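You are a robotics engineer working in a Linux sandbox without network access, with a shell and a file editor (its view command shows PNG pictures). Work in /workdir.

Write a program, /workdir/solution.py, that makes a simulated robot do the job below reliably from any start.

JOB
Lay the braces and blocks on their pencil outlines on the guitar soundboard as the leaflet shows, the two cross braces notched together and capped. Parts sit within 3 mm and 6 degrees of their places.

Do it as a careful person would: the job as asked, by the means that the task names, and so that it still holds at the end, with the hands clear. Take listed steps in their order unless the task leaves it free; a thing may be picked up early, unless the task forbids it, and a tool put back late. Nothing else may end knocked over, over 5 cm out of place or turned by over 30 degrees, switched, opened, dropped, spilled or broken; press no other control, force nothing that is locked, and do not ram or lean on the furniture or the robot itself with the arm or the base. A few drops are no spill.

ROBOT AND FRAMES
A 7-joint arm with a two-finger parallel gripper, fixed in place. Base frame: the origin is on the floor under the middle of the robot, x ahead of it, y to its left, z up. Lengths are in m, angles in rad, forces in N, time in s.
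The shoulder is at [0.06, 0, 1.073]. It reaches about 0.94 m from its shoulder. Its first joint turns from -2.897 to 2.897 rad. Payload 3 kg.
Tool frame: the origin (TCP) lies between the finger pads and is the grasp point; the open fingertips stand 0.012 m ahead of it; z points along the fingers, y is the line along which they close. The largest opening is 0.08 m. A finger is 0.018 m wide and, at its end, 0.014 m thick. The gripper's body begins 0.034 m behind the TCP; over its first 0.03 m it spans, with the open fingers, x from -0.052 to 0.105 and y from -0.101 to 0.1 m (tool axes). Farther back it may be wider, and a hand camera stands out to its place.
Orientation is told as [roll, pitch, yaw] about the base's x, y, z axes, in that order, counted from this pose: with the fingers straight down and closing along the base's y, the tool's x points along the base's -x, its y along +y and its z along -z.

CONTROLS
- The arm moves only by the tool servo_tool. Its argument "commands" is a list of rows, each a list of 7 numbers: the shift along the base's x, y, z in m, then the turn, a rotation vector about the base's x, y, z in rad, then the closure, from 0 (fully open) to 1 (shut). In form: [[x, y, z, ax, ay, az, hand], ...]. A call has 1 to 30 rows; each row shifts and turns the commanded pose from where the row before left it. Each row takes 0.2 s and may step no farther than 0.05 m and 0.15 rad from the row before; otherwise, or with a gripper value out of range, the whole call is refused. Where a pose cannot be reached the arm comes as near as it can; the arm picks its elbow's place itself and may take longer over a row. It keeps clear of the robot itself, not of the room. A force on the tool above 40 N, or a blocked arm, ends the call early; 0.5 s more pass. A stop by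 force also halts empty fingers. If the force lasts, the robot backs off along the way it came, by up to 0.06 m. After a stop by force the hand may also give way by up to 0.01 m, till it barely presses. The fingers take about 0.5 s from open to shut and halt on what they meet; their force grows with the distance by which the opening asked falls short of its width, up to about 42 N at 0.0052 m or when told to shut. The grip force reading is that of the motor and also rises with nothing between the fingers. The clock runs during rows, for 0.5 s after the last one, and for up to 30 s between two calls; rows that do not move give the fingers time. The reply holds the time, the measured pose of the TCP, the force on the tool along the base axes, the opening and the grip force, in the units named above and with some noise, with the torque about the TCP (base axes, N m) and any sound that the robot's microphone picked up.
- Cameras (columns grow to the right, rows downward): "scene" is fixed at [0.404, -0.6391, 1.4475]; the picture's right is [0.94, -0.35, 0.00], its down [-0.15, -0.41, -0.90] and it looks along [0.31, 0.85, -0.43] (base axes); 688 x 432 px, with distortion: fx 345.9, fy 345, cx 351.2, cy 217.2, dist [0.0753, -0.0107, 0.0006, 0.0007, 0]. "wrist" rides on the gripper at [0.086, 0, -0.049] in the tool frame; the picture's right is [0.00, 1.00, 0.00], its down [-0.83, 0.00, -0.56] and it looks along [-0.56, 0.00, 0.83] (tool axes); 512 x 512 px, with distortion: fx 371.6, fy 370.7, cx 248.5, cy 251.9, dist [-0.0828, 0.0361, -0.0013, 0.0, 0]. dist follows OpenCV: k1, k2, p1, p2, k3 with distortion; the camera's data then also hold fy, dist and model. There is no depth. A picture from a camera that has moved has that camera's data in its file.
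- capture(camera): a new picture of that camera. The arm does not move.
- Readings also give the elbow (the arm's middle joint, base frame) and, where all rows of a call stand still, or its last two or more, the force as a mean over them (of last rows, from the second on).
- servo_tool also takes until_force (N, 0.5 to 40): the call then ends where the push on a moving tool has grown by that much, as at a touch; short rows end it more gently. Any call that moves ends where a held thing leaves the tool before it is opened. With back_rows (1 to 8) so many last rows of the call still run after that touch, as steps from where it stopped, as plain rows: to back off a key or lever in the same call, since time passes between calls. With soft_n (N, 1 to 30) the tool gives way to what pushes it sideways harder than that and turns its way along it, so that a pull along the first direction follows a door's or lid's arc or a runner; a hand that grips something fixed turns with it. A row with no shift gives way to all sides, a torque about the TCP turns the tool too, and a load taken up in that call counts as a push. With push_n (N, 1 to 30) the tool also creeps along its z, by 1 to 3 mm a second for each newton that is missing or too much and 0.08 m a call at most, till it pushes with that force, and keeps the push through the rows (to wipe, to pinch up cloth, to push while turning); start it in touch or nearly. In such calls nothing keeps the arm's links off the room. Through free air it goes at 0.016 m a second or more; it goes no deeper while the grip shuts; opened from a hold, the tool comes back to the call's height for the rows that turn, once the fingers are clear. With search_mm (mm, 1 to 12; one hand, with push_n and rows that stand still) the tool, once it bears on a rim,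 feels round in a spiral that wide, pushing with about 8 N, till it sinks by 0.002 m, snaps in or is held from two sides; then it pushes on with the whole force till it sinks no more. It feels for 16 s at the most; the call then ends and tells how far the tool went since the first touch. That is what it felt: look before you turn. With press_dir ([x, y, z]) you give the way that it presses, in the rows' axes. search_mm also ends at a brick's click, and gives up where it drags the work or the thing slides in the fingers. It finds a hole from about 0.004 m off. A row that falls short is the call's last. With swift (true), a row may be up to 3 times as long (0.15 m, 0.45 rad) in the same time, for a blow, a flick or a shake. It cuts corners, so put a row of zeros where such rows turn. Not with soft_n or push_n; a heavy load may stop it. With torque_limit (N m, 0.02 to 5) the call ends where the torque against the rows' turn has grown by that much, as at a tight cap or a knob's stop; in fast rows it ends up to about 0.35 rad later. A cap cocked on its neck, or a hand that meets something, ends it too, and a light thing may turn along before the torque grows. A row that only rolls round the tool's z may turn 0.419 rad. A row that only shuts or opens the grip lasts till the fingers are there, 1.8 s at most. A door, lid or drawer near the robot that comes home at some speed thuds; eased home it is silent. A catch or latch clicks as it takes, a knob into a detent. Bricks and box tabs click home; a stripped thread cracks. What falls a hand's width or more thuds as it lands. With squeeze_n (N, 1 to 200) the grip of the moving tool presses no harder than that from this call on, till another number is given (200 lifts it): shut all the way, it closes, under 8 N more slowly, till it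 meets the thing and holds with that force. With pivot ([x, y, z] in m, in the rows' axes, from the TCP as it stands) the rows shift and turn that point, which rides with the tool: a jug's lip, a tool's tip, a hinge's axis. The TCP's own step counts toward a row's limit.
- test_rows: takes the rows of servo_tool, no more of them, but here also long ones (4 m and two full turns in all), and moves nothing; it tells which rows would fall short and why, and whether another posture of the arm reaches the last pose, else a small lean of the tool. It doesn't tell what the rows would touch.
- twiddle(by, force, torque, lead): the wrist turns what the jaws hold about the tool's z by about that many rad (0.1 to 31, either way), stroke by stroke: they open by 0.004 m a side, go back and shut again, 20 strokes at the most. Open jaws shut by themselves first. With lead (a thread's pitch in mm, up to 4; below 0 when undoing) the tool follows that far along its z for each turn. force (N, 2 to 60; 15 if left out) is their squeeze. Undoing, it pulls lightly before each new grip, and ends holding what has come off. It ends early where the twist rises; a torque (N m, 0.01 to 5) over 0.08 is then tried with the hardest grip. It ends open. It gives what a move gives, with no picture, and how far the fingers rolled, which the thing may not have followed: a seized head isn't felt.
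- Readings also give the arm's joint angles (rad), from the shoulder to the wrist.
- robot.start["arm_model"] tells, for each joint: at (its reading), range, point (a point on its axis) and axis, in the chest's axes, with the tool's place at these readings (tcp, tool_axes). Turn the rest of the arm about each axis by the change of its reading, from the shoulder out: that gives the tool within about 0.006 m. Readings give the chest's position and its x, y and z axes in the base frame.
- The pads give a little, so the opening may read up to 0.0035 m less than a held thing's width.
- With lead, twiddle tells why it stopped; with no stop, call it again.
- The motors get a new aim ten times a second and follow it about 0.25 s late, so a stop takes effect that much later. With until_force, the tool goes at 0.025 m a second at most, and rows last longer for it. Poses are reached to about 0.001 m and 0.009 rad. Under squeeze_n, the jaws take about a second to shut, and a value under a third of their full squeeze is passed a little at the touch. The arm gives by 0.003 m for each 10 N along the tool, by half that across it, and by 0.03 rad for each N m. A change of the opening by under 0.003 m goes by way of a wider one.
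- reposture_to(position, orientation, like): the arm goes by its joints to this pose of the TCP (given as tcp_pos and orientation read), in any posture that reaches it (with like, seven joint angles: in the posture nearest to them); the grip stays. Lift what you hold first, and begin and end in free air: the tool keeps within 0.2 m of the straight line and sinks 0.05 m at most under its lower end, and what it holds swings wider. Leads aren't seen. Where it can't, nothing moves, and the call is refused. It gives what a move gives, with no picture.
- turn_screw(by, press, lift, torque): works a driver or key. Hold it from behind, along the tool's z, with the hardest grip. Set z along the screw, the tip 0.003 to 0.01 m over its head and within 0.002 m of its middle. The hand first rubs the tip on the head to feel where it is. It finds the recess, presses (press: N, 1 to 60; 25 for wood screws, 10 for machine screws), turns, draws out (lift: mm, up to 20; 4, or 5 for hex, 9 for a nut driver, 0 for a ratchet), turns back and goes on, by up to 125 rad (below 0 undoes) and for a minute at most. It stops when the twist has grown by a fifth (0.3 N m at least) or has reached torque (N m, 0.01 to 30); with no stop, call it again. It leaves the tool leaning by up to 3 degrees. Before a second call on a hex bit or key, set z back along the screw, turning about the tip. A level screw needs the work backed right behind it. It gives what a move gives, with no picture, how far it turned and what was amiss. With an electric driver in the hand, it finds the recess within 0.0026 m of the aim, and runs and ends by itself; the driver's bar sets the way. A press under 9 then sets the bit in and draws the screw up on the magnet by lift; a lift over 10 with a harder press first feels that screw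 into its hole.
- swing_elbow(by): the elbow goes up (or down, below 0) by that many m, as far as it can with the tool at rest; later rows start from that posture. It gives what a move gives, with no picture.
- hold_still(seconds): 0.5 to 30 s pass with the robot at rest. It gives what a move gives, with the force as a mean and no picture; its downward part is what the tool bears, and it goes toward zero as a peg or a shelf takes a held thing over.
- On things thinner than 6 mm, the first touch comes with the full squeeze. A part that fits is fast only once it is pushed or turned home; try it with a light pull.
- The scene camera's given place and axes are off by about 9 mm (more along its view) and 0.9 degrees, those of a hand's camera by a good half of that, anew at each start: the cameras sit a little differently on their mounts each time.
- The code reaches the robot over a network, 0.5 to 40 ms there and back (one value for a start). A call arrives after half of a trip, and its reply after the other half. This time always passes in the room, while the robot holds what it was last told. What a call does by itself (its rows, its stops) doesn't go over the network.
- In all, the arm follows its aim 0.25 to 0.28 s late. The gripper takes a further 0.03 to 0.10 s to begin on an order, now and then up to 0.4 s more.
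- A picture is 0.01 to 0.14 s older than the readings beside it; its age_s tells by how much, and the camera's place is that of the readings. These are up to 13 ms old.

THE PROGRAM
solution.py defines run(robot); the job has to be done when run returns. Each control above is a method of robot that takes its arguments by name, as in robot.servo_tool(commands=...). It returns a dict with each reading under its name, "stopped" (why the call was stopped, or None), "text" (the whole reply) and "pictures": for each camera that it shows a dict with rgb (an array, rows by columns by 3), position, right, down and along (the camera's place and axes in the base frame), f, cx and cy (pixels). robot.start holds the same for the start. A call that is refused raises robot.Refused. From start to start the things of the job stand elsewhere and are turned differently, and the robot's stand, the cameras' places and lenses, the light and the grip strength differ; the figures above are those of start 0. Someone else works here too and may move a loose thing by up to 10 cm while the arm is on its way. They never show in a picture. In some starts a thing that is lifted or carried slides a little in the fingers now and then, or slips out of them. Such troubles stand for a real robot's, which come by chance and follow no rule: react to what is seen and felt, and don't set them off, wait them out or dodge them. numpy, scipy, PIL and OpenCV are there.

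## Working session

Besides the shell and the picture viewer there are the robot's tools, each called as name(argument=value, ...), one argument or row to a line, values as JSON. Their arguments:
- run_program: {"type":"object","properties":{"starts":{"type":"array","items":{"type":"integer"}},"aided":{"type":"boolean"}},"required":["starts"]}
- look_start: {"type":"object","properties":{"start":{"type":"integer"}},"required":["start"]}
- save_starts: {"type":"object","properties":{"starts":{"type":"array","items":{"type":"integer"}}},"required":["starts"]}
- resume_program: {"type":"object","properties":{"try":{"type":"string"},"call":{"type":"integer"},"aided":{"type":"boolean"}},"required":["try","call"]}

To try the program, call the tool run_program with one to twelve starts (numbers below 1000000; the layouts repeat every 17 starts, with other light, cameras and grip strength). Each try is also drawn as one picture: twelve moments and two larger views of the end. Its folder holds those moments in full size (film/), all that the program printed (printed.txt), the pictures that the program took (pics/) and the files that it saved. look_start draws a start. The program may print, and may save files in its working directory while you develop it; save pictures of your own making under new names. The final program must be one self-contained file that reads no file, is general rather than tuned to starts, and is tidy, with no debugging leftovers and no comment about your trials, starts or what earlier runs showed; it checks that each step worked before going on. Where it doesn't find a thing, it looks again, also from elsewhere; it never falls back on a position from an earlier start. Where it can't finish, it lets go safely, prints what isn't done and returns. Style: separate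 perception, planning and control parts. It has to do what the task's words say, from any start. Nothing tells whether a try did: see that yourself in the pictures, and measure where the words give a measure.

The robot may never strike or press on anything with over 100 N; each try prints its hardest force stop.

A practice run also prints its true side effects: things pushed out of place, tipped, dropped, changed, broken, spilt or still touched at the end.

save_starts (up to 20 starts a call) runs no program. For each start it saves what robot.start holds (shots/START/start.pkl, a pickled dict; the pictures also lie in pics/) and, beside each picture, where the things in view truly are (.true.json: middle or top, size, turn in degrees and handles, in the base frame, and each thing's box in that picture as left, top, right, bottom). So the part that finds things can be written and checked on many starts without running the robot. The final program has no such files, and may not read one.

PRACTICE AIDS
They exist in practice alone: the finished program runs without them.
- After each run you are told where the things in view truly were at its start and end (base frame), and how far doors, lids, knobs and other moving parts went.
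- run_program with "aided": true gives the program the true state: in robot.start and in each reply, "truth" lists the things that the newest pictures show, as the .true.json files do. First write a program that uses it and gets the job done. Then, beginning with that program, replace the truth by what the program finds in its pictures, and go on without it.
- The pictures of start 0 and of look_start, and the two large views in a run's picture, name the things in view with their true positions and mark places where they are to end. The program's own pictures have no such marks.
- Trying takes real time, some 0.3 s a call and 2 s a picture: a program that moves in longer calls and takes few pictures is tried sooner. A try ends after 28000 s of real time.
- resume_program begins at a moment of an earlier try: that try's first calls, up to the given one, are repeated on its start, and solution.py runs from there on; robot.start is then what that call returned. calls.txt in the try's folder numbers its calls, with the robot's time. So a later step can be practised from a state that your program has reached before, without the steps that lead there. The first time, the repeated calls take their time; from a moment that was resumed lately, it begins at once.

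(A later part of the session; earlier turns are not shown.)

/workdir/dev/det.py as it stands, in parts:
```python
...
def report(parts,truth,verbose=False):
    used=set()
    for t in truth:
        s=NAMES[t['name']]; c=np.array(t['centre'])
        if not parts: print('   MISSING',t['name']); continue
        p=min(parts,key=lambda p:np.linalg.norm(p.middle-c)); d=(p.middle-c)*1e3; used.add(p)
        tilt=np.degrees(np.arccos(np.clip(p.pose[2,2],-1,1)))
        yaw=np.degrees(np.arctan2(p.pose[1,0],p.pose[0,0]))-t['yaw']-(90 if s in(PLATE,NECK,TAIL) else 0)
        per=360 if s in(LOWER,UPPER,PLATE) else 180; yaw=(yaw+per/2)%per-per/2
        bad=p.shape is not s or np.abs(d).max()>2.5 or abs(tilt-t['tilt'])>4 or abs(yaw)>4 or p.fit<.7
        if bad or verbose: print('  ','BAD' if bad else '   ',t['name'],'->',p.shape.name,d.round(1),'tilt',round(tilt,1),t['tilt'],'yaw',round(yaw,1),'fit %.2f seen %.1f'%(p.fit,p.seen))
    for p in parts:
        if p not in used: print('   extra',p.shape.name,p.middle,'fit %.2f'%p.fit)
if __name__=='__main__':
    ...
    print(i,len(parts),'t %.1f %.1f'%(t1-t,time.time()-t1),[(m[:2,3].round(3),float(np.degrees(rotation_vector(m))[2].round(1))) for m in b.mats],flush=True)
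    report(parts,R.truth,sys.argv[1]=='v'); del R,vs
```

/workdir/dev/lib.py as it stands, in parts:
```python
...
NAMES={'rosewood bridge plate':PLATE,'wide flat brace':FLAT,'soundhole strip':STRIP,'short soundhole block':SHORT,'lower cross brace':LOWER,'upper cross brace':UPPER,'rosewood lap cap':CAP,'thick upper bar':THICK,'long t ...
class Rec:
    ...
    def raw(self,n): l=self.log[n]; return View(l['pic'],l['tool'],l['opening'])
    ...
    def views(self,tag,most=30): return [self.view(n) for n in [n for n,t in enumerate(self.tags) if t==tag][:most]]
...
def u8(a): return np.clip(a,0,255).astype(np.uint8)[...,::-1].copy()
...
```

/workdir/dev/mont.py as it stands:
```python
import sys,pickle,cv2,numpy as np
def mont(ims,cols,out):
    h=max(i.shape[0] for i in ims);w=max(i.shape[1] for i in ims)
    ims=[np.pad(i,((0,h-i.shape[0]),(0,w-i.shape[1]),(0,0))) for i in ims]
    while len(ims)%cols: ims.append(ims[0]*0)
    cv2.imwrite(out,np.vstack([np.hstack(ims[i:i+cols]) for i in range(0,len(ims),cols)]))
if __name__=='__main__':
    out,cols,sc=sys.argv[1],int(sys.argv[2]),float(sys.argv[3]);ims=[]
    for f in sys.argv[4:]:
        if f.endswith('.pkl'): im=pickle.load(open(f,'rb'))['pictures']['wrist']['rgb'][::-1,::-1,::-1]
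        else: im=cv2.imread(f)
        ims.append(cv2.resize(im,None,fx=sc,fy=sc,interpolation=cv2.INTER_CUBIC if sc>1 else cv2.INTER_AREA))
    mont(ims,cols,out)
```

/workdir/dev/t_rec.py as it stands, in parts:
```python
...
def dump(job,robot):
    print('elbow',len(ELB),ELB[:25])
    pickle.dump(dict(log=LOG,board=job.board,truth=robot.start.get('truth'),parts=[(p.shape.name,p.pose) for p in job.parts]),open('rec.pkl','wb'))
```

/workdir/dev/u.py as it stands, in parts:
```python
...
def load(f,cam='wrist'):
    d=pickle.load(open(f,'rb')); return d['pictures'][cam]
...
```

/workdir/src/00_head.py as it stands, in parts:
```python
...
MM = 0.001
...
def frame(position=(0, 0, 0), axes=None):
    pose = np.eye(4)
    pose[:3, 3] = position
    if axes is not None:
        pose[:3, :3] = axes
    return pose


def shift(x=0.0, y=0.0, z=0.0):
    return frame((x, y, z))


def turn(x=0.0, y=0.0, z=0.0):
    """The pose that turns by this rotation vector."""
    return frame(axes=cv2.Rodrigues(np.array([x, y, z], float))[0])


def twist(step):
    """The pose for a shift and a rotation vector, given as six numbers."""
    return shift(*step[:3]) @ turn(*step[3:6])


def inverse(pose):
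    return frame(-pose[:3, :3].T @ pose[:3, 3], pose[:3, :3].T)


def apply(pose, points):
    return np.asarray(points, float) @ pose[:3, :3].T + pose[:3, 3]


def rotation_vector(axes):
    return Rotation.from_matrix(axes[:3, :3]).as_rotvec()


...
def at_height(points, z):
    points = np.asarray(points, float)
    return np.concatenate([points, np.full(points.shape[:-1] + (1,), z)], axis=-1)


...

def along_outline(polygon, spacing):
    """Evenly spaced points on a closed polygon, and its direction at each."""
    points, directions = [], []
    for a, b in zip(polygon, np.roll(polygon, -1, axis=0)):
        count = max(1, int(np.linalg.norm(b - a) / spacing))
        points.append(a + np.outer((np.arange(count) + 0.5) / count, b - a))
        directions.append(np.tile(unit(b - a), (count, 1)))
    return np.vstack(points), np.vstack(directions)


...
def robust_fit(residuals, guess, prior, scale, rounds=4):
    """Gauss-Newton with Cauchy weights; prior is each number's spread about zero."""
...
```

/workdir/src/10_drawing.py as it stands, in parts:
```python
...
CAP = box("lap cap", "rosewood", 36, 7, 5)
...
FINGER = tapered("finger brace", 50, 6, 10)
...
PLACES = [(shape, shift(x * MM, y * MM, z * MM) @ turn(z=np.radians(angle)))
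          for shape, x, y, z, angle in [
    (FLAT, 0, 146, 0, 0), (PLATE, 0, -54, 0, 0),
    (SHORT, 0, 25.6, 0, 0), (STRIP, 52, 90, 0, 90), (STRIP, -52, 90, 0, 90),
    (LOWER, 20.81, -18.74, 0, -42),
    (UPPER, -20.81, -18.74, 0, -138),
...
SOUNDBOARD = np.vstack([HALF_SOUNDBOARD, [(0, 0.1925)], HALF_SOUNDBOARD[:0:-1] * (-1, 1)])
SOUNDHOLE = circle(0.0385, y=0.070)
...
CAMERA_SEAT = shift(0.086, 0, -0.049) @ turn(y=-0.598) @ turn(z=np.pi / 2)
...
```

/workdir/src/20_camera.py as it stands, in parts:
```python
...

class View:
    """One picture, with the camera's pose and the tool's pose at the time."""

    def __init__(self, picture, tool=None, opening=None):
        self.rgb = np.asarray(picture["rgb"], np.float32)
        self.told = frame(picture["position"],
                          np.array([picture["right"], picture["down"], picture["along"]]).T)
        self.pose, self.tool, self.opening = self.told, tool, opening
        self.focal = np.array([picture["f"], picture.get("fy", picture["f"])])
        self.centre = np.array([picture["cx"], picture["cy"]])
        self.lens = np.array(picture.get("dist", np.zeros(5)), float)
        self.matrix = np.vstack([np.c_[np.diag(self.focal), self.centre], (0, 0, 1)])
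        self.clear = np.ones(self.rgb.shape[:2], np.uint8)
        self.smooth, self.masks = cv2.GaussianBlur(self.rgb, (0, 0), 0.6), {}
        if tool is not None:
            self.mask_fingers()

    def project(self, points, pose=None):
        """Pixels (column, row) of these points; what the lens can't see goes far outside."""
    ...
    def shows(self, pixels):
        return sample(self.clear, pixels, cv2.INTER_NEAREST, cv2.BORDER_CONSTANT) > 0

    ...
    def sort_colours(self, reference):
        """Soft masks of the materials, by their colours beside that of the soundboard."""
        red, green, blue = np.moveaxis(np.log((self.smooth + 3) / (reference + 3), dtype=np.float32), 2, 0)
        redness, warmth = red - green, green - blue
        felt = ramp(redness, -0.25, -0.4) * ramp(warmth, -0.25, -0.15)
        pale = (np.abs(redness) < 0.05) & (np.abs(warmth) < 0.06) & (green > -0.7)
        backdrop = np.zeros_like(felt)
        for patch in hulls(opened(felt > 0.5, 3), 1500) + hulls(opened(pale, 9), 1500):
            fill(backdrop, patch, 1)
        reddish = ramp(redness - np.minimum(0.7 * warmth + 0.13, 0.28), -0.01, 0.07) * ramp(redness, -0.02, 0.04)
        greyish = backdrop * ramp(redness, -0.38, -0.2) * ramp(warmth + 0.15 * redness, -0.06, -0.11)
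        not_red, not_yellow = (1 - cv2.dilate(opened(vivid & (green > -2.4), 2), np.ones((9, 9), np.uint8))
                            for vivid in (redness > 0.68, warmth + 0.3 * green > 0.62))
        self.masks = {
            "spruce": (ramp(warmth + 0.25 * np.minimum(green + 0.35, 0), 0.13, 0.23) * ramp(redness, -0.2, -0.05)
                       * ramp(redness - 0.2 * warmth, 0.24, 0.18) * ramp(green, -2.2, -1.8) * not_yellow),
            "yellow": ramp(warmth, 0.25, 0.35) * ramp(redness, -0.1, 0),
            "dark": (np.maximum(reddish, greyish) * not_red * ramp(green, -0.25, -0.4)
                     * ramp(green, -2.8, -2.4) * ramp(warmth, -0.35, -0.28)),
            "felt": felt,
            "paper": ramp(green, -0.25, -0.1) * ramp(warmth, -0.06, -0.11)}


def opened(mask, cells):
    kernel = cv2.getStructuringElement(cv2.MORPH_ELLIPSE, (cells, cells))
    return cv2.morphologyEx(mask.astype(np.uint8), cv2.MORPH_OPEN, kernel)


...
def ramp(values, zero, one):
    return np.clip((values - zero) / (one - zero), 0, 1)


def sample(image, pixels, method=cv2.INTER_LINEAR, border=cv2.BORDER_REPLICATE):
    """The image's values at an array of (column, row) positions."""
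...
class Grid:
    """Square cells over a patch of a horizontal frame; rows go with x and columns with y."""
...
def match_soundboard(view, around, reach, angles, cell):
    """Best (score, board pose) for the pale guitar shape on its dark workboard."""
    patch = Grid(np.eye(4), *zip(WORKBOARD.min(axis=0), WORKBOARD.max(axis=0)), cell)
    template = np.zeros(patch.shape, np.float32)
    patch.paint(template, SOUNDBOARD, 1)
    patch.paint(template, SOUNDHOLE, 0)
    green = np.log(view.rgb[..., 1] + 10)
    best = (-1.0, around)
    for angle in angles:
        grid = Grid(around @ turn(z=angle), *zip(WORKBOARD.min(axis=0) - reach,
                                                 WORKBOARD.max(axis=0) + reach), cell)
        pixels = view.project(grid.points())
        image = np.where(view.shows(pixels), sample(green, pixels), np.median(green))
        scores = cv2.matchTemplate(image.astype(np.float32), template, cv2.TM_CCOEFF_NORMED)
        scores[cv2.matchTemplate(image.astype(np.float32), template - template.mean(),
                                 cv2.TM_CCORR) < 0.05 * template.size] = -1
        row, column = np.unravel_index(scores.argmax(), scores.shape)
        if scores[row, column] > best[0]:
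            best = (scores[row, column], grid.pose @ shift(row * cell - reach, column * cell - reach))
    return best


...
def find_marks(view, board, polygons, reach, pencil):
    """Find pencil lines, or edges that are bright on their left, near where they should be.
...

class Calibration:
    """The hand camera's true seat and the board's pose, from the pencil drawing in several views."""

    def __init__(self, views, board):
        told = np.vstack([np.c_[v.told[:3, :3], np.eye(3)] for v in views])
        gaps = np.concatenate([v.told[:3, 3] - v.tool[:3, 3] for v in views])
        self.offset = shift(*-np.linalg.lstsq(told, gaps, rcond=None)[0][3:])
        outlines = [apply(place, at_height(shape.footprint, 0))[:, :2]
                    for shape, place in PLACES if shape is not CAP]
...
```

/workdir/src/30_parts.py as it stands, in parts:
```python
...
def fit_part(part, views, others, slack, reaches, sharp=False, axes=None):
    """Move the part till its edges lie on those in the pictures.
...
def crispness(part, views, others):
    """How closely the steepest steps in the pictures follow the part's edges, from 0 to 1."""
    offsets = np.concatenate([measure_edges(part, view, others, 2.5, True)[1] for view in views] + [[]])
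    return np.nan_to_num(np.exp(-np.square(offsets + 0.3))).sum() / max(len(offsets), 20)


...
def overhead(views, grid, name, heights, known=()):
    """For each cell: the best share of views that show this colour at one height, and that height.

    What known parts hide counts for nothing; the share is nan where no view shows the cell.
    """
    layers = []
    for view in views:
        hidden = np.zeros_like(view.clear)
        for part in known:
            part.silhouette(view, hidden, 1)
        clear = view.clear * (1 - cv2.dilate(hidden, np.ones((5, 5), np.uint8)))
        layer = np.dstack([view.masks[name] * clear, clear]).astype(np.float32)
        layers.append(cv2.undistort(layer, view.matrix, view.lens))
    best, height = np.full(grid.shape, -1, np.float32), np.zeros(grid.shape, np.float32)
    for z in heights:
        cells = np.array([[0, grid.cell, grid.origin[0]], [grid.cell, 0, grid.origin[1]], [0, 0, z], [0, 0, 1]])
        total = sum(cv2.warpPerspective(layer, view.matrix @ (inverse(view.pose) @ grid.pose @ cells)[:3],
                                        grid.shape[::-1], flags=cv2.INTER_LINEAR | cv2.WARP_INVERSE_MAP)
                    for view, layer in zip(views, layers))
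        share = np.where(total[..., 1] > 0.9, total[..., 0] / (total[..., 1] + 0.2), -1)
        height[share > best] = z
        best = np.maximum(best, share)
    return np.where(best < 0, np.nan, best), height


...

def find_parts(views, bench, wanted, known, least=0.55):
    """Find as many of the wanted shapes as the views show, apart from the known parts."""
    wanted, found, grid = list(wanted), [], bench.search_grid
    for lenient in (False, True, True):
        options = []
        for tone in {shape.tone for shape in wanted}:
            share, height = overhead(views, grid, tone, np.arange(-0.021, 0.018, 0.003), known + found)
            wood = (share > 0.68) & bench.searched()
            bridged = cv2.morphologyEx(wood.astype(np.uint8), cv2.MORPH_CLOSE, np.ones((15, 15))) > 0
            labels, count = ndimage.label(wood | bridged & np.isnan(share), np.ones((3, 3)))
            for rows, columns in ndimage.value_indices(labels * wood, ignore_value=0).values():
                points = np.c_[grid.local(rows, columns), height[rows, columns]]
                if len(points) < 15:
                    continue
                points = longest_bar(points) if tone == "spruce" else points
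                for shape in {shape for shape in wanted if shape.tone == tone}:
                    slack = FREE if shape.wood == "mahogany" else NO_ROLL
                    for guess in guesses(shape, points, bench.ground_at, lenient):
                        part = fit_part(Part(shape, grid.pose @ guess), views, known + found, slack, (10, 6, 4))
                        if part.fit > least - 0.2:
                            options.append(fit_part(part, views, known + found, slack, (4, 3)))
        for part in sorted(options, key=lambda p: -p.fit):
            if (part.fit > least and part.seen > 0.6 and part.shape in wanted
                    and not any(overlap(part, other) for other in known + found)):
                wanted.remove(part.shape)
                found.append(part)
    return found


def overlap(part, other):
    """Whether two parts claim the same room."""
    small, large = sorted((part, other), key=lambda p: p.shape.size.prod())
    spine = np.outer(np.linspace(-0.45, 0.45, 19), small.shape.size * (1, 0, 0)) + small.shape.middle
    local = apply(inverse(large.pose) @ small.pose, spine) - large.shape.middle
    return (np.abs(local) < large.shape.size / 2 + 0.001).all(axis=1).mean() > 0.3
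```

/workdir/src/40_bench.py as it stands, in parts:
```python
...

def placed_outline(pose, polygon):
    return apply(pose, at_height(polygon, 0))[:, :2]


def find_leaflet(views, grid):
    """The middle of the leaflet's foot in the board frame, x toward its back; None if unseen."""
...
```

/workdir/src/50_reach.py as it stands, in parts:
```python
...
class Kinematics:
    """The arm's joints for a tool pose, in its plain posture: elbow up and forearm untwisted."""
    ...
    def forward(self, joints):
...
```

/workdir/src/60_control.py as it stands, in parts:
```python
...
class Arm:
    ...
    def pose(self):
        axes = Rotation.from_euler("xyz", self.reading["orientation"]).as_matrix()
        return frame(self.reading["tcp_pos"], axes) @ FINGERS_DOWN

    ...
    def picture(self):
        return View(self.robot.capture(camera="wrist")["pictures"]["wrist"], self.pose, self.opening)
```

```bash
cd /workdir && cat > dev/pnp.py <<'E'
exec(open('dev/lib.py').read())
from scipy.optimize import least_squares
np.set_printoptions(precision=2)
outlines=[apply(place, at_height(shape.footprint, 0))[:, :2] for shape, place in PLACES if shape is not CAP]
def pnp(v,board):
    p0=v.pose.copy()
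    for polys,reach in (([SOUNDBOARD, SOUNDHOLE[::-1]],8),(outlines,2.5),(outlines,1.5)):
        pts,found,across=find_marks(v,board,polys,reach,polys is outlines)
        if len(pts)<(150 if polys is outlines else 30): return None
        base=v.pose.copy()
        f=lambda x:((v.project(apply(board,pts),base@twist(x))-found)*across).sum(1)
        x=robust_fit(f,np.zeros(6),[0.005]*3+[0.02]*3,0.3); v.pose=base@twist(x)
    return pts,found,across,np.median(np.abs(f(x)))
for i in sys.argv[1:]:
    R=Rec(i); data=[]
    for n in range(min(len(R.log),112)):
        v=R.raw(n); v.pose=R.cal.offset@v.told@R.cal.correction
        m=pnp(v,R.board)
        if m and m[3]<0.2:
            v.rgb=v.smooth=v.clear=None; data.append((n,v,m,np.array(R.log[n]['joints'])))
    pickle.dump((R.board,R.cal.offset,R.cal.correction,[(n,v.__dict__,m,j) for n,v,m,j in data]),open(f'/tmp/pnp{i}.pkl','wb'))
    print(i,len(data),[d[0] for d in data],np.array([d[2][3] for d in data])); del R
E
timeout 500 python3 dev/pnp.py 103 109
cat > dev/pnp2.py <<'E'
exec(open('dev/lib.py').read())
from scipy.optimize import least_squares
np.set_printoptions(precision=2)
for i in sys.argv[1:]:
    board,off,corr,data=pickle.load(open(f'/tmp/pnp{i}.pkl','rb'))
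    kin=Kinematics(pickle.load(open(f'shots/{int(i)%100%17}/start.pkl','rb')))
    V=[]
    for n,d,m,j in data:
        v=View.__new__(View); v.__dict__.update(d); V.append(v)
    J=[kin.forward(j)[1] for *_,j in data]
    for name,idx in (('basic',list(range(10))),('tilt',list(range(12))),('focal',list(range(13))),('joints',list(range(10))+[14,15,16,17,18]),('all',list(range(13))+[14,15,16,17,18])):
      for src in ('told','tool'):
        def res(y):
            x=np.zeros(20); x[idx]=y; B=board@shift(*x[6:9])@turn(x[10],x[11],x[9]); out=[]
            for v,(n,_,(pts,found,across,e),j),Jn in zip(V,data,J):
                d=Jn@x[13:20]; P=off@v.told if src=='told' else v.tool@CAMERA_SEAT
                P=shift(*(v.tool[:3,3]+d[:3]))@turn(*d[3:])@shift(*-v.tool[:3,3])@P@corr@twist(x[:6])
                px=(v.project(apply(B,pts[::3]),P)-v.centre)*(1+x[12])+v.centre
                out.append(((px-found[::3])*across[::3]).sum(1))
            return np.concatenate(out)
        s=least_squares(res,np.zeros(len(idx)),x_scale=1e-3,loss='cauchy',f_scale=0.4); x=np.zeros(20); x[idx]=s.x
        B=board@shift(*x[6:9])@turn(x[10],x[11],x[9]); C=corr@twist(x[:6])
        print(i,name,src,'med %.3f'%np.median(np.abs(s.fun)),B[:3,3]*1e3,np.degrees(rotation_vector(B)),'seat',C[:3,3]*1e3,np.degrees(rotation_vector(C)),'f %.2f%%'%(x[12]*100),np.degrees(x[14:19]))
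E
timeout 500 python3 dev/pnp2.py 103 109
```

```text
103 34 [0, 1, 2, 3, 4, 5, 6, 9, 10, 14, 15, 16, 21, 22, 34, 42, 43, 44, 50, 51, 56, 57, 62, 63, 81, 82, 83, 92, 93, 99, 100, 103, 108, 110] [0.06 0.06 0.05 0.07 0.06 0.06 0.06 0.06 0.07 0.03 0.04 0.06 0.05 0.05 0.08 0.06 0.09 0.09 0.07 0.06 0.06 0.06 0.07 0.06 0.07 0.08 0.1  0.07 0.06 0.08 0.06 0.19 0.08
 0.08]
109 39 [0, 1, 2, 3, 4, 5, 6, 9, 10, 15, 16, 21, 22, 34, 43, 44, 45, 46, 47, 48, 53, 54, 55, 63, 64, 65, 73, 74, 83, 85, 93, 94, 95, 96, 100, 101, 102, 110, 111] [0.05 0.06 0.05 0.06 0.07 0.05 0.05 0.06 0.06 0.06 0.06 0.05 0.05 0.08 0.07 0.09 0.07 0.08 0.08 0.08 0.07 0.07 0.08 0.09 0.08 0.07 0.07 0.1  0.08 0.08 0.13 0.07 0.11
 0.13 0.1  0.1  0.11 0.1  0.13]
103 basic told med 0.342 [386.99 369.78 763.84] [ 0.    0.   44.94] seat [-0.69 -1.39  5.79] [ 0.28  0.28 -0.02] f 0.00% [0. 0. 0. 0. 0.]
103 basic tool med 0.343 [386.88 369.63 763.94] [ 0.    0.   44.94] seat [-0.84 -1.36  5.68] [0.31 0.31 0.05] f 0.00% [0. 0. 0. 0. 0.]
103 tilt told med 0.341 [386.98 369.76 763.85] [ 0.05 -0.07 44.95] seat [-0.69 -1.36  5.79] [ 0.28  0.28 -0.02] f 0.00% [0. 0. 0. 0. 0.]
103 tilt tool med 0.344 [386.87 369.61 763.98] [ 0.09 -0.04 44.94] seat [-0.89 -1.26  5.65] [0.33 0.32 0.04] f 0.00% [0. 0. 0. 0. 0.]
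103 focal told med 0.346 [386.98 369.77 763.83] [ 0.04 -0.07 44.95] seat [-0.68 -1.37  5.61] [ 0.28  0.28 -0.02] f 0.07% [0. 0. 0. 0. 0.]
103 focal tool med 0.342 [386.87 369.61 763.93] [ 0.09 -0.05 44.94] seat [-0.93 -1.27  5.39] [0.33 0.33 0.04] f 0.13% [0. 0. 0. 0. 0.]
103 joints told med 0.335 [386.56 370.19 763.9 ] [ 0.    0.   45.02] seat [-0.67 -1.35  5.77] [ 0.28  0.27 -0.07] f 0.00% [-0.    0.06 -0.    0.03  0.  ]
103 joints tool med 0.324 [386.48 370.26 763.53] [ 0.    0.   45.05] seat [-0.76 -1.5   5.83] [ 0.31  0.3  -0.02] f 0.00% [ 0.04  0.07 -0.03  0.02 -0.02]
103 all told med 0.331 [386.52 370.18 763.95] [ 0.06 -0.04 45.03] seat [-0.67 -1.3   5.55] [ 0.29  0.27 -0.07] f 0.09% [-0.02  0.06  0.01  0.03  0.01]
103 all tool med 0.315 [386.4  370.26 763.6 ] [ 0.11 -0.01 45.06] seat [-0.83 -1.35  5.53] [ 0.33  0.31 -0.03] f 0.11% [ 0.03  0.08 -0.03  0.03 -0.01]
109 basic told med 0.338 [421.71 405.14 763.68] [ 0.    0.   45.01] seat [-4.68  0.02  0.57] [0.55 0.79 0.18] f 0.00% [0. 0. 0. 0. 0.]
109 basic tool med 0.207 [422.23 405.15 763.84] [ 0.    0.   45.03] seat [-4.32  0.22  0.41] [0.6  0.76 0.04] f 0.00% [0. 0. 0. 0. 0.]
109 tilt told med 0.313 [421.74 405.14 763.67] [ 0.05  0.14 45.01] seat [-4.62  0.07  0.53] [0.56 0.78 0.18] f 0.00% [0. 0. 0. 0. 0.]
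109 tilt tool med 0.205 [422.22 405.14 763.85] [ 0.02 -0.03 45.03] seat [-4.32  0.22  0.41] [0.6  0.76 0.04] f 0.00% [0. 0. 0. 0. 0.]
109 focal told med 0.312 [421.74 405.14 763.68] [ 0.05  0.14 45.01] seat [-4.6   0.08  0.72] [0.57 0.77 0.19] f -0.10% [0. 0. 0. 0. 0.]
109 focal tool med 0.206 [422.22 405.14 763.85] [ 0.02 -0.03 45.03] seat [-4.33  0.22  0.43] [0.6  0.76 0.04] f -0.01% [0. 0. 0. 0. 0.]
109 joints told med 0.317 [421.3  405.22 763.43] [ 0.    0.   45.05] seat [-4.67  0.05  0.49] [0.56 0.8  0.14] f 0.00% [ 0.03  0.02  0.01  0.04 -0.01]
109 joints tool med 0.199 [421.97 405.33 763.68] [ 0.    0.   45.06] seat [-4.34  0.1   0.54] [0.6  0.77 0.03] f 0.00% [-0.01  0.03  0.02  0.01 -0.03]
109 all told med 0.280 [420.72 405.84 763.46] [ 0.13  0.17 45.13] seat [-4.54  0.08  0.86] [0.57 0.77 0.1 ] f -0.17% [ 0.01  0.1   0.02  0.07 -0.03]
109 all tool med 0.196 [421.8  405.65 763.67] [ 0.06 -0.05 45.09] seat [-4.34  0.03  0.73] [0.59 0.77 0.03] f -0.04% [-0.02  0.06  0.02  0.01 -0.04]
```

```bash
cd /workdir && python3 - <<'E'
p='src/20_camera.py'; s=open(p).read()
a=s.index('class View'); b=s.index('        self.focal')
s=s[:a]+'''class View:
    """One picture and the camera's pose; the hand camera's follows from the tool's pose."""

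    def __init__(self, picture, tool=None, opening=None):
        self.rgb, self.tool, self.opening = picture["rgb"], tool, opening
        axes = np.array([picture["right"], picture["down"], picture["along"]]).T
        self.pose = frame(picture["position"], axes) if tool is None else tool @ CAMERA_SEAT
'''+s[b:]
s=s.replace("cv2.GaussianBlur(self.rgb, (0, 0), 0.6), {}","cv2.GaussianBlur(np.float32(self.rgb), (0, 0), 0.6), {}")
s=s.replace("green = np.log(view.rgb[..., 1] + 10)","green = np.log(view.smooth[..., 1] + 10)")
a=s.index('class Calibration')
s=s[:a]+'''def sight_board(view, board):
    """The board's pose as this one view has it, from its rim and pencil lines; None if unclear."""
    rim = [SOUNDBOARD, SOUNDHOLE[::-1]]
    outlines = [placed_outline(place, shape.footprint) for shape, place in PLACES if shape is not CAP]
    for polygons, reach, slack in ((rim, 24, 0.003), (rim, 8, 0.01), (outlines, 3, 0.05), (outlines, 1.5, 0.05)):
        points, found, across = find_marks(view, board, polygons, reach, polygons is outlines)
        if len(points) < (30 if polygons is rim else 150):
            return None

        def residuals(step):
            return ((view.project(apply(board @ twist(step), points)) - found) * across).sum(axis=1)

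        step = robust_fit(residuals, np.zeros(6), [0.02, 0.02, 0.02, slack, slack, 0.05], 0.3)
        error, board = np.median(np.abs(residuals(step))), board @ twist(step)
    return board if error < 0.3 else None


class Calibration:
    """The hand camera's true seat and the board's pose, from the pencil drawing in several views."""

    def __init__(self, views, board):
        self.seat, self.board = CAMERA_SEAT, board
        for _ in range(2):
            sightings = []
            for view in views:
                view.pose = view.tool @ self.seat
                seen = sight_board(view, self.board)
                if seen is not None:
                    sightings.append((view.tool, inverse(seen) @ view.pose))
            self.count = len(sightings)
            if self.count < 3:
                return

            def poses(values):
                return CAMERA_SEAT @ twist(values[:6]), board @ shift(*values[6:9]) @ turn(z=values[9])

            def residuals(values):
                seat, trial = poses(values)
                slips = [inverse(tool) @ trial @ camera @ inverse(seat) for tool, camera in sightings]
                return np.concatenate([np.r_[slip[:3, 3], 0.2 * rotation_vector(slip)] for slip in slips])

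            self.seat, self.board = poses(robust_fit(residuals, np.zeros(10), [0.05] * 10, 0.5 * MM, rounds=6))
        face = Grid(self.board, (-0.08, 0.08), (-0.17, 0), 0.004).points().reshape(-1, 3)
        self.colour = np.median(np.vstack([sample(v.smooth, v.project(face))[v.shows(v.project(face))]
                                           for v in views]), axis=0)

    def correct(self, view):
        view.pose = view.tool @ self.seat
        view.sort_colours(self.colour)
        return view


'''
open(p,'w').write(s)
p='src/40_bench.py'; s=open(p).read()
t='''def placed_outline(pose, polygon):
    return apply(pose, at_height(polygon, 0))[:, :2]


'''
s=s.replace(t,''); open(p,'w').write(s)
p='src/00_head.py'; s=open(p).read()
s=s.replace('def along_outline',t+'def along_outline'); open(p,'w').write(s)
E
cat > dev/t.py <<'E'
exec(open('dev/lib.py').read())
np.set_printoptions(precision=2)
for i in (102,103,109,17,21,23,24,28,32,0,1,4,5,6,7,8,10,11,12,13,14,15,16):
    t=time.time(); R=Rec(i); cal=R.cal; C=inverse(CAMERA_SEAT)@cal.seat
    c2=Calibration(R.calviews,R.board@twist(np.array([0.006,-0.005,0.004,0,0,0.02])))
    print(i,cal.count,c2.count,cal.board[:3,3]*1e3,'%.2f'%np.degrees(rotation_vector(cal.board))[2],C[:3,3]*1e3,np.degrees(rotation_vector(C)),(c2.board-cal.board)[:3,3]*1e3,'%.1f'%(time.time()-t))
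    del R
E
timeout 400 python3 dev/t.py
```

```text
102 7 7 [457.64 369.76 764.36] 44.94 [3.08 2.89 2.53] [-0.2   0.13 -0.05] [ 0. -0.  0.] 3.8
103 7 7 [386.86 369.55 763.76] 44.94 [-0.43 -1.53  5.69] [ 0.35  0.27 -0.01] [ 0. -0.  0.] 3.7
109 7 7 [422.28 405.11 764.02] 44.94 [-3.97  0.4   0.05] [0.63 0.69 0.11] [ 0. -0.  0.] 3.8
17 7 7 [492.86 334.46 764.08] 44.87 [ 0.23  0.67 -7.49] [ 0.26 -0.56  0.11] [ 0. -0.  0.] 3.6
21 7 7 [534.96  87.8  763.99] -0.06 [-4.57  2.75  4.76] [-0.53 -0.23 -0.26] [ 0. -0.  0.] 3.7
23 7 7 [485.07 -11.85 764.12] -0.04 [ 4.27 -3.54 -6.65] [-0.35 -0.26 -0.09] [-0. -0.  0.] 3.8
24 7 7 [457.66 369.78 764.2 ] 44.91 [-2.36  0.76 -4.77] [-0.26 -0.02 -0.14] [ 0. -0.  0.] 3.8
28 7 7 [422.26 405.1  764.19] 44.95 [ 3.76  0.16 -2.34] [0.45 0.2  0.16] [ 0. -0.  0.] 3.8
32 7 7 [457.64 369.75 763.81] 45.05 [ 3.67 -2.8   1.45] [0.33 0.39 0.12] [ 0. -0.  0.] 3.5
0 7 7 [492.89 334.35 764.06] 45.03 [ 4.55 -2.52 -9.9 ] [ 0.18 -0.08 -0.27] [ 0. -0.  0.] 3.5
1 7 7 [485.01 -62.07 764.38] -0.14 [-3.35 -0.61 -8.05] [-0.17 -0.06  0.07] [ 0. -0.  0.] 3.4
4 7 7 [535.06  87.93 764.25] -0.14 [ 1.21  0.03 -1.78] [ 0.23  0.43 -0.95] [ 0. -0.  0.] 3.5
5 7 7 [435.   -62.07 764.31] -0.06 [ 3.3  -2.62 -3.99] [-0.16 -0.25  0.03] [ 0. -0.  0.] 3.5
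6 7 7 [484.96 -11.97 764.11] -0.02 [5.85 5.72 6.89] [-0.57 -0.18  0.55] [-0. -0.  0.] 3.6
7 7 7 [457.55 369.74 763.9 ] 44.91 [ 0.13 -0.64  3.78] [ 0.   -0.21 -0.05] [ 0. -0.  0.] 3.6
8 7 7 [584.99  87.91 764.56] -0.15 [-1.35  3.17 -3.06] [-0.15 -0.28 -0.11] [ 0. -0.  0.] 3.5
10 7 7 [534.99  87.91 764.29] -0.10 [ 0.78  0.49 -7.05] [-0.03 -0.44  0.14] [ 0.   -0.    0.01] 3.8
11 7 7 [422.31 405.06 764.18] 44.87 [0.53 3.46 5.72] [0.19 0.29 0.26] [ 0. -0.  0.] 3.7
12 7 7 [534.95  37.86 764.08] -0.09 [-0.72  0.42  5.96] [-0.19  0.02 -0.53] [ 0. -0.  0.] 3.9
13 7 7 [422.15 405.17 764.35] 44.90 [-0.45  0.74  9.43] [-0.08  0.13 -0.25] [ 0. -0.  0.] 4.3
14 7 7 [386.86 299.07 764.16] 44.97 [-0.61 -1.01  1.4 ] [ 0.06 -0.34 -0.01] [ 0. -0.  0.] 3.9
15 7 7 [457.6  369.72 764.1 ] 44.92 [2.23 1.82 7.81] [-0.07 -0.22 -0.09] [ 0. -0.  0.] 3.8
16 7 7 [484.9   88.07 764.16] -0.03 [-7.01 -4.85  1.41] [-0.04 -0.03  0.11] [ 0. -0.  0.] 3.8
```

```bash
cd /workdir && (timeout 550 python3 dev/det.py n 103 109 23 > /tmp/a.txt 2>&1 & timeout 550 python3 dev/det.py n 102 32 21 17 > /tmp/b.txt 2>&1; wait); cat /tmp/a.txt /tmp/b.txt
```

```text
103 17 t 2.8 33.6 [(array([ 0.002, -0.352]), 180.0), (array([0.002, 0.336]), 180.0)]
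   BAD soundhole strip -> soundhole strip [-0.2  0.2 -0.8] tilt 6.0 0 yaw -1.2 fit 0.70 seen 3.6
   BAD soundhole strip -> soundhole strip [ 0.2 -0.7 -1.5] tilt 0.5 0 yaw 0.5 fit 0.69 seen 4.3
   BAD short soundhole block -> short soundhole block [ 0.8 -0.3  1.6] tilt 5.2 0 yaw -3.5 fit 0.76 seen 4.6
   BAD neck block -> neck block [ 0.  -0.6  1.1] tilt 1.5 0 yaw 0.5 fit 0.59 seen 8.7
   BAD tail block -> tail block [-0.1 -1.1  1.9] tilt 0.6 0 yaw 0.4 fit 0.63 seen 6.4
   extra finger brace [0.506 0.083 0.757] fit 0.88
109 16 t 2.2 43.7 [(array([-0.005,  0.333]), 179.7), (array([ 0.002, -0.352]), 180.0)]
   BAD tail block -> thick upper bar [-36.5  83.4 -18.4] tilt 0.0 0 yaw -75.2 fit 0.86 seen 5.5
   extra finger brace [0.541 0.119 0.758] fit 0.89
23 17 t 2.0 38.4 [(array([0.002, 0.352]), 173.1), (array([ 0.002, -0.352]), 180.0)]
   BAD short soundhole block -> lap cap [134.2 173.9  18.8] tilt 0.5 0 yaw -52.6 fit 0.76 seen 6.9
   BAD upper cross brace -> upper cross brace [0.6 0.1 3. ] tilt 0.1 0 yaw -0.3 fit 0.84 seen 5.1
   BAD long tone bar -> long tone bar [1.4 0.3 2.7] tilt 176.4 0 yaw 0.3 fit 0.78 seen 4.7
   BAD tail block -> tail block [-0.6  0.6  0.4] tilt 81.2 102 yaw 49.9 fit 0.95 seen 6.8
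   extra finger brace [ 0.367 -0.299  0.757] fit 0.89
   extra short soundhole block [ 0.631 -0.395  0.758] fit 0.68
102 16 t 2.7 46.2 [(array([ 0.002, -0.352]), 180.0), (array([0.006, 0.336]), 180.0)]
   BAD short soundhole block -> short soundhole block [-0.2  0.   2.4] tilt 4.4 0 yaw -0.4 fit 0.78 seen 7.7
   BAD lower cross brace -> lower cross brace [0.2 0.2 3.4] tilt 0.1 0 yaw -0.4 fit 0.85 seen 5.0
   BAD tail block -> finger brace [-70.   21.4 -21.8] tilt 1.3 0 yaw 42.6 fit 0.89 seen 4.7
32 16 t 2.2 49.6 [(array([0.023, 0.33 ]), 180.0), (array([ 0.002, -0.352]), 180.0)]
   BAD short soundhole block -> short soundhole block [ 0.2 -0.7  4.1] tilt 1.8 0 yaw -1.4 fit 0.62 seen 4.4
   BAD tail block -> finger brace [-86.9  46.2 -22.7] tilt 0.0 0 yaw 2.0 fit 0.87 seen 4.5
21 17 t 2.1 33.4 [(array([0.009, 0.338]), 2.4), (array([ 0.003, -0.352]), 180.0)]
   BAD soundhole strip -> soundhole strip [-0.2  0.6 -0.5] tilt 0.4 0 yaw 0.4 fit 0.70 seen 4.9
   BAD soundhole strip -> soundhole strip [ 0.1  0.6 -0.5] tilt 3.3 0 yaw 1.3 fit 0.67 seen 3.9
   BAD short soundhole block -> short soundhole block [-2.1  0.7 -0.9] tilt 23.3 180 yaw -5.3 fit 0.65 seen 4.5
17 17 t 1.9 24.2 [(array([0.008, 0.334]), 178.7), (array([ 0.002, -0.352]), 0.0)]
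   BAD soundhole strip -> soundhole strip [0.1 0.3 0.4] tilt 2.4 0 yaw -0.2 fit 0.66 seen 4.0
   BAD short soundhole block -> short soundhole block [-0.4  0.6  0.6] tilt 90.0 0 yaw 0.9 fit 0.76 seen 5.3
```

```bash
cd /workdir && cat > dev/mk.py <<'E'
exec(open('dev/lib.py').read())
ims=[]
for a in sys.argv[1:]:
    i,name=a.split(':'); R=Rec(i); vs=R.views('survey',18)
    t=[t for t in R.truth if name in t['name']][0]; c=np.array(t['centre']); tone=NAMES[t['name']].tone
    vs2=[v for v in vs if v.shows(v.project(c[None]))[0]]
    vs2.sort(key=lambda v:np.linalg.norm(v.project(c)-v.centre))
    row=[];row2=[]
    for v in vs2[:5]:
        p=v.project(c); h=70 if tone=='dark' else 40;k=250/(2*h); M=np.array([[k,0,(h-p[0])*k],[0,k,(h-p[1])*k]])
        row.append(cv2.warpAffine(u8(255*(v.rgb/255)**0.7),M,(250,250),flags=cv2.INTER_CUBIC))
        m=np.dstack([v.masks['spruce'],v.masks['felt']*0.4,v.masks['dark']])*255
        row2.append(cv2.warpAffine(u8(m),M,(250,250)))
    while len(row)<5: row.append(row[0]*0); row2.append(row[0]*0)
    g=Grid(shift(*c[:2],R.board[2,3]),(-.075,.075),(-.075,.075),0.0015)
    sh,h=overhead(vs,g,tone,np.arange(-0.021,0.018,0.003))
    row.append(cv2.resize(u8(np.dstack([np.nan_to_num(sh)*255,np.nan_to_num(sh)*255,(sh>0.68)*255.])),(250,250))); row2.append(row[0]*0)
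    ims+=row+row2; del R,vs
mont(ims,6,'v/a.png')
E
timeout 500 python3 dev/mk.py 109:tail 102:tail 23:short
```

```text
(no output)
```

View /workdir/v/a.png

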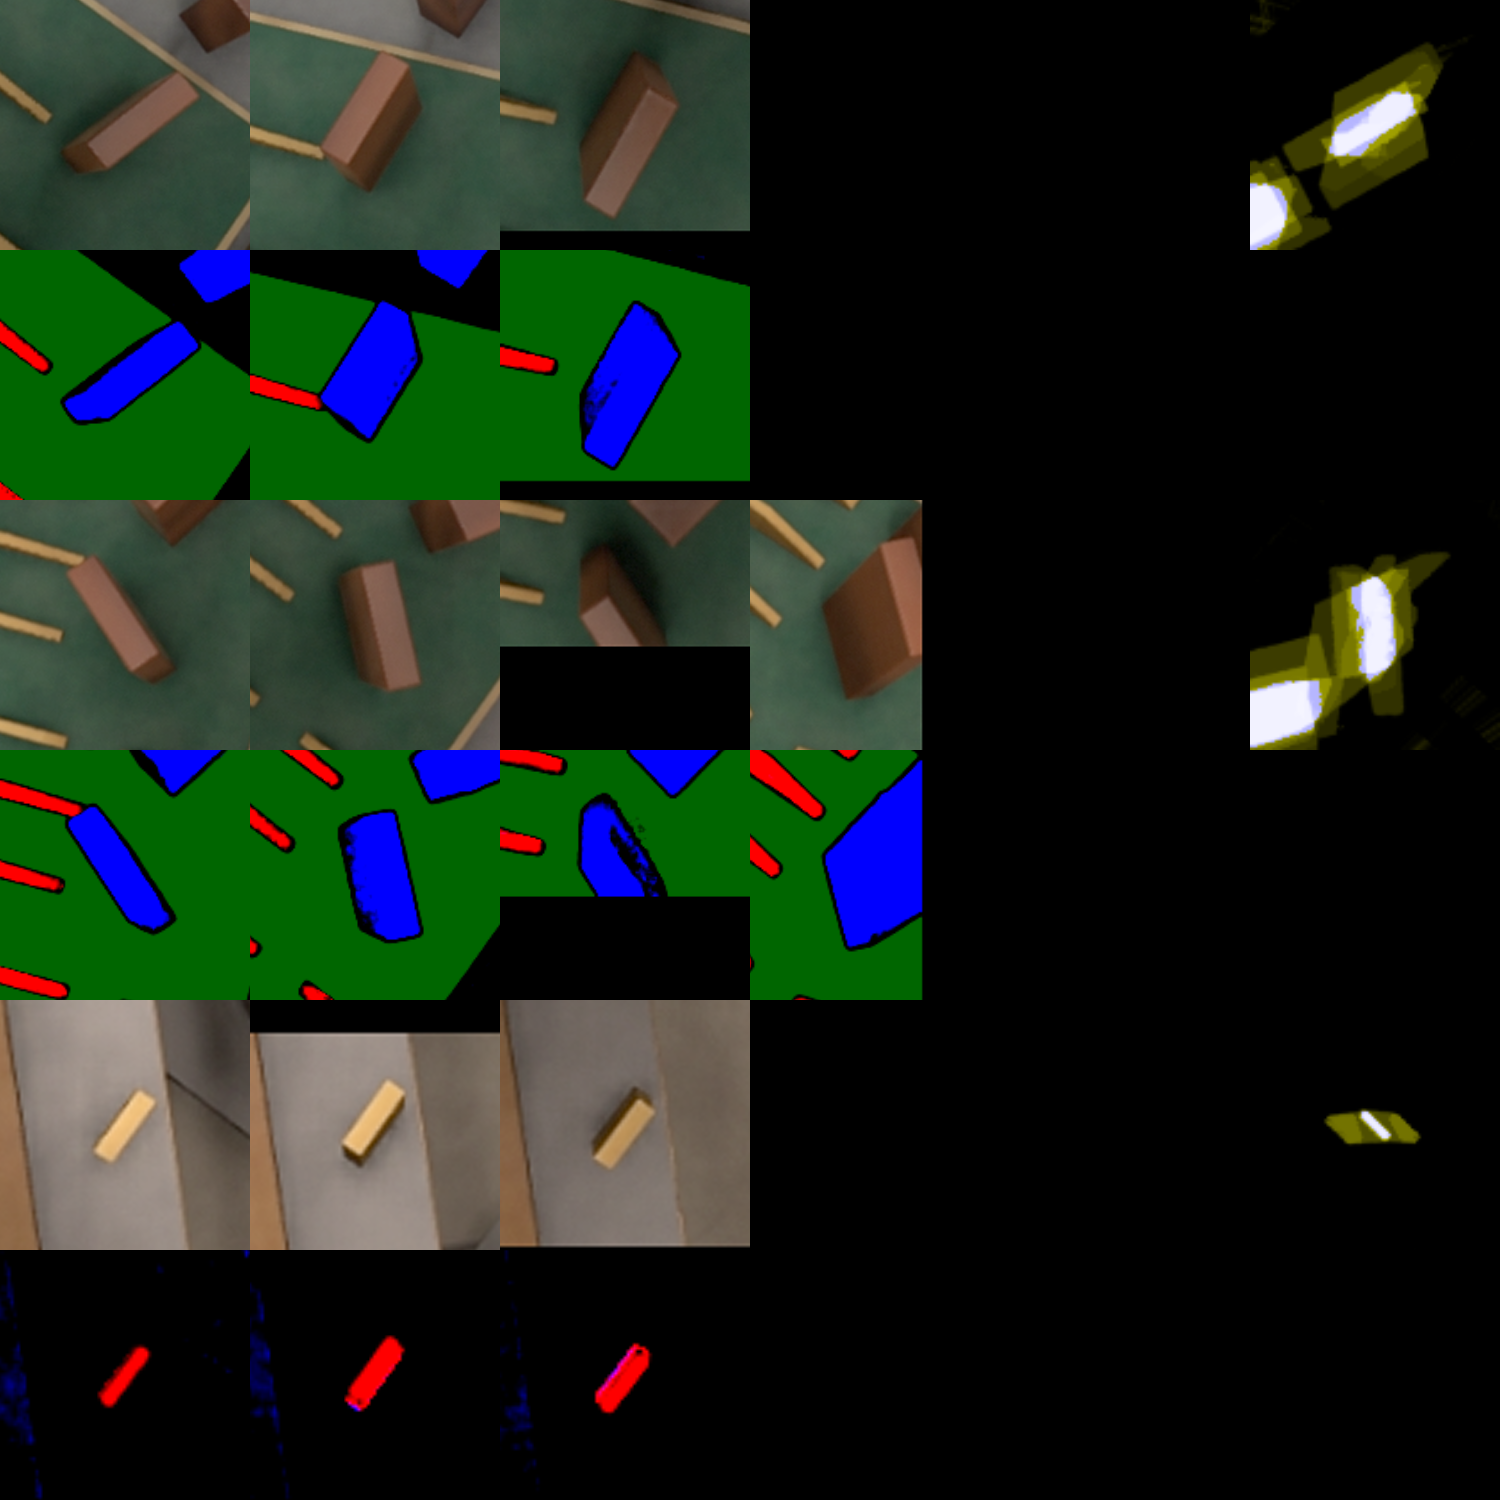

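```bash
cd /workdir && python3 - <<'E'
p='src/20_camera.py'; s=open(p).read()
a=s.index('        not_red, not_yellow'); b=s.index('def opened')
s=s[:a]+'''        not_red, not_yellow = (1 - widened(opened(vivid & (green > -2.4), 2), 9)
                               for vivid in (redness > 0.68, warmth + 0.3 * green > 0.62))
        spruce = (ramp(warmth + 0.25 * np.minimum(green + 0.35, 0), 0.13, 0.23) * ramp(redness, -0.2, -0.05)
                  * ramp(redness - 0.2 * warmth, 0.24, 0.18) * ramp(green, -2.2, -1.8) * not_yellow)
        dark = (np.maximum(reddish, greyish) * not_red * ramp(green, -0.25, -0.4)
                * ramp(green, -2.8, -2.4) * ramp(warmth, -0.35, -0.28))
        fringe = widened(opened(dark > 0.7, 3), 7) * widened(felt, 7) * (1 - felt) * (1 - spruce) * (green < -0.8)
        self.masks = {"spruce": spruce, "dark": np.maximum(dark, fringe), "felt": felt,
                      "yellow": ramp(warmth, 0.25, 0.35) * ramp(redness, -0.1, 0),
                      "paper": ramp(green, -0.25, -0.1) * ramp(warmth, -0.06, -0.11)}


def widened(mask, cells):
    return cv2.dilate(mask, np.ones((cells, cells), np.uint8))


'''+s[b:]
open(p,'w').write(s)
p='src/30_parts.py'; s=open(p).read()
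s=s.replace("clear = view.clear * (1 - cv2.dilate(hidden, np.ones((5, 5), np.uint8)))","clear = view.clear * (1 - widened(hidden, 5))")
s=s.replace('''                        if part.fit > least - 0.2:
                            options.append(fit_part(part, views, known + found, slack, (4, 3)))
''','''                        if part.fit > 0.33:
                            part = fit_part(part, views, known + found, slack, (4, 3, 2), sharp=True)
                            part.plain = part.fit
                            part.fit = crispness(part, views, known + found)
                            options.append(part)
''')
s=s.replace('''            if (part.fit > least and part.seen > 0.6 and part.shape in wanted
                    and not any(overlap(part, other) for other in known + found)):
''','''            if any(overlap(part, other) for other in known + found): continue
            if part.fit > 0.25 and not (part.fit > least and part.shape in wanted): REJ.append(part)
            if (part.fit > least and part.seen > 0.6 and part.shape in wanted
                    and not any(overlap(part, other) for other in known + found)):
''').replace("def find_parts(views, bench, wanted, known, least=0.55):","REJ=[]\ndef find_parts(views, bench, wanted, known, least=0.4):")
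open(p,'w').write(s)
p='dev/det.py'; s=open(p).read()
s=s.replace("report(parts,R.truth,sys.argv[1]=='v'); del R,vs","report(parts,R.truth,sys.argv[1]=='v'); print('   fits',' '.join('%s %.2f'%(p.shape.name[:3],p.fit) for p in parts)); print('   rej',[(p.shape.name[:5],apply(inverse(R.board),p.middle).round(3),round(float(p.fit),2)) for p in REJ[:4]]); REJ.clear(); del R,vs").replace("or p.fit<.7","")
s=s.replace("if p not in used:","if p not in used and p.shape is not FINGER:")
open(p,'w').write(s)
E
(timeout 570 python3 dev/det.py n 103 109 23 24 > /tmp/a.txt 2>&1 & timeout 570 python3 dev/det.py n 102 32 21 17 28 > /tmp/b.txt 2>&1; wait); cat /tmp/a.txt /tmp/b.txt
```

```text
103 17 t 2.3 37.5 [(array([ 0.002, -0.352]), 180.0), (array([0.002, 0.336]), 180.0)]
   BAD soundhole strip -> soundhole strip [ 0.5 -0.4 -1.7] tilt 4.0 0 yaw 0.5 fit 0.60 seen 4.3
   BAD rosewood lap cap -> lap cap [ 0.3 -0.8 -1.5] tilt 4.7 0 yaw -0.9 fit 0.53 seen 4.3
   fits lon 0.90 bri 0.89 fin 0.83 fin 0.83 fin 0.81 thi 0.80 upp 0.80 fin 0.79 lon 0.75 sou 0.71 wid 0.69 nec 0.66 low 0.64 sou 0.60 tai 0.56 lap 0.53 sho 0.53
   rej []
109 17 t 2.4 37.2 [(array([-0.005,  0.333]), 179.7), (array([ 0.002, -0.352]), 180.0)]
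   fits bri 0.89 lon 0.88 fin 0.83 low 0.79 fin 0.78 wid 0.78 thi 0.77 sou 0.76 lon 0.76 sou 0.75 fin 0.75 fin 0.74 upp 0.73 nec 0.72 sho 0.61 tai 0.59 lap 0.55
   rej [('thick', array([-0.177, -0.369, -0.002]), 0.36)]
23 17 t 2.2 44.9 [(array([0.002, 0.352]), 173.1), (array([ 0.002, -0.352]), 180.0)]
   BAD tail block -> tail block [-0.   0.4  0. ] tilt 102.0 102 yaw -38.3 fit 0.76 seen 6.8
   fits fin 0.86 bri 0.86 fin 0.84 fin 0.83 lon 0.82 fin 0.81 low 0.81 wid 0.79 sou 0.78 nec 0.77 tai 0.76 sou 0.73 thi 0.72 lap 0.67 sho 0.65 upp 0.65 lon 0.77
   rej [('sound', array([-0.036, -0.289, -0.013]), 0.61), ('finge', array([-0.038, -0.289, -0.013]), 0.49), ('finge', array([ 0.122, -0.289, -0.014]), 0.47), ('short', array([ 0.147, -0.383, -0.01 ]), 0.4)]
24 17 t 2.0 45.8 [(array([ 0.002, -0.352]), 180.0), (array([0.002, 0.338]), 180.0)]
   fits bri 0.84 fin 0.82 fin 0.81 fin 0.80 fin 0.78 lon 0.76 tai 0.76 lon 0.75 wid 0.74 thi 0.73 nec 0.72 sou 0.72 upp 0.67 sou 0.66 sho 0.66 lap 0.62 low 0.81
   rej [('wide ', array([ 0.063,  0.475, -0.02 ]), 0.47), ('long ', array([-0.188, -0.35 , -0.012]), 0.36), ('long ', array([-0.188, -0.356, -0.014]), 0.27)]
102 17 t 2.2 36.0 [(array([ 0.002, -0.352]), 180.0), (array([0.006, 0.336]), 180.0)]
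   fits lon 0.86 fin 0.84 fin 0.84 bri 0.84 fin 0.83 fin 0.82 upp 0.78 thi 0.77 lon 0.77 wid 0.74 sou 0.72 low 0.67 sho 0.66 nec 0.66 sou 0.65 lap 0.64 tai 0.61
   rej [('upper', array([ 0.087,  0.452, -0.025]), 0.53)]
32 17 t 2.0 43.8 [(array([0.023, 0.33 ]), 180.0), (array([ 0.002, -0.352]), 180.0)]
   fits fin 0.84 lon 0.82 bri 0.81 lon 0.80 fin 0.80 fin 0.79 fin 0.79 sho 0.78 upp 0.76 thi 0.76 wid 0.75 nec 0.75 sou 0.72 sou 0.70 tai 0.59 lap 0.59 low 0.78
   rej [('finge', array([-0.041,  0.31 ,  0.005]), 0.66), ('short', array([-0.176,  0.305, -0.004]), 0.37), ('thick', array([-0.039,  0.427, -0.01 ]), 0.36), ('thick', array([-0.039,  0.428, -0.013]), 0.32)]
21 17 t 2.3 43.7 [(array([0.009, 0.338]), 2.4), (array([ 0.003, -0.352]), 180.0)]
   BAD short soundhole block -> short soundhole block [-0.9  0.6  0.4] tilt 3.1 180 yaw 1.0 fit 0.59 seen 4.4
   fits bri 0.84 fin 0.84 lon 0.81 fin 0.80 fin 0.78 lon 0.76 fin 0.75 upp 0.75 thi 0.72 tai 0.71 wid 0.69 lap 0.59 sho 0.59 nec 0.59 sou 0.58 sou 0.57 low 0.64
   rej [('wide ', array([ 0.039,  0.382, -0.007]), 0.34)]
17 17 t 1.9 36.1 [(array([0.008, 0.334]), 178.7), (array([ 0.002, -0.352]), 0.0)]
   fits fin 0.85 fin 0.85 lon 0.85 lon 0.85 fin 0.84 fin 0.83 bri 0.80 sho 0.78 low 0.78 thi 0.76 wid 0.76 sou 0.75 upp 0.73 sou 0.69 nec 0.67 tai 0.65 lap 0.53
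   rej []
28 17 t 1.8 31.5 [(array([-0.016,  0.343]), 177.4), (array([ 0.002, -0.352]), 180.0)]
   BAD lower cross brace -> lower cross brace [-0.1 -0.  -0.6] tilt 3.2 9 yaw 0.5 fit 0.53 seen 5.0
   BAD tail block -> tail block [-0.7 -0.5  0.1] tilt 88.7 73 yaw 87.2 fit 0.72 seen 7.5
   fits bri 0.86 lon 0.84 wid 0.82 thi 0.80 lon 0.78 fin 0.75 fin 0.74 fin 0.74 fin 0.73 tai 0.72 upp 0.71 sho 0.69 nec 0.68 sou 0.63 sou 0.57 low 0.53 lap 0.50
   rej [('upper', array([ 0.056,  0.452, -0.007]), 0.53)]
```

```bash
cd /workdir && cat > dev/t.py <<'E'
exec(open('dev/lib.py').read())
O=[along_outline(placed_outline(p,s.footprint),0.0003)[0] for s,p in PLACES]
for i,j in itertools.combinations(range(17),2):
    d=np.linalg.norm(O[i][:,None]-O[j],axis=2).min()
    if d<0.009: print(i,PLACES[i][0].name,j,PLACES[j][0].name,'%.1f'%(d*1e3))
E
python3 dev/t.py
```

```text
0 wide flat brace 15 neck block 6.0
1 bridge plate 5 lower cross brace 2.1
1 bridge plate 6 upper cross brace 2.1
2 short soundhole block 5 lower cross brace 5.0
2 short soundhole block 6 upper cross brace 5.0
2 short soundhole block 7 lap cap 7.6
3 soundhole strip 6 upper cross brace 8.3
3 soundhole strip 8 thick upper bar 5.0
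4 soundhole strip 5 lower cross brace 8.3
4 soundhole strip 8 thick upper bar 5.0
5 lower cross brace 6 upper cross brace 0.1
5 lower cross brace 7 lap cap 0.1
5 lower cross brace 11 finger brace 2.5
5 lower cross brace 12 finger brace 2.6
6 upper cross brace 7 lap cap 0.1
6 upper cross brace 9 long tone bar 4.8
6 upper cross brace 10 long tone bar 8.0
6 upper cross brace 13 finger brace 2.6
6 upper cross brace 14 finger brace 2.5
```

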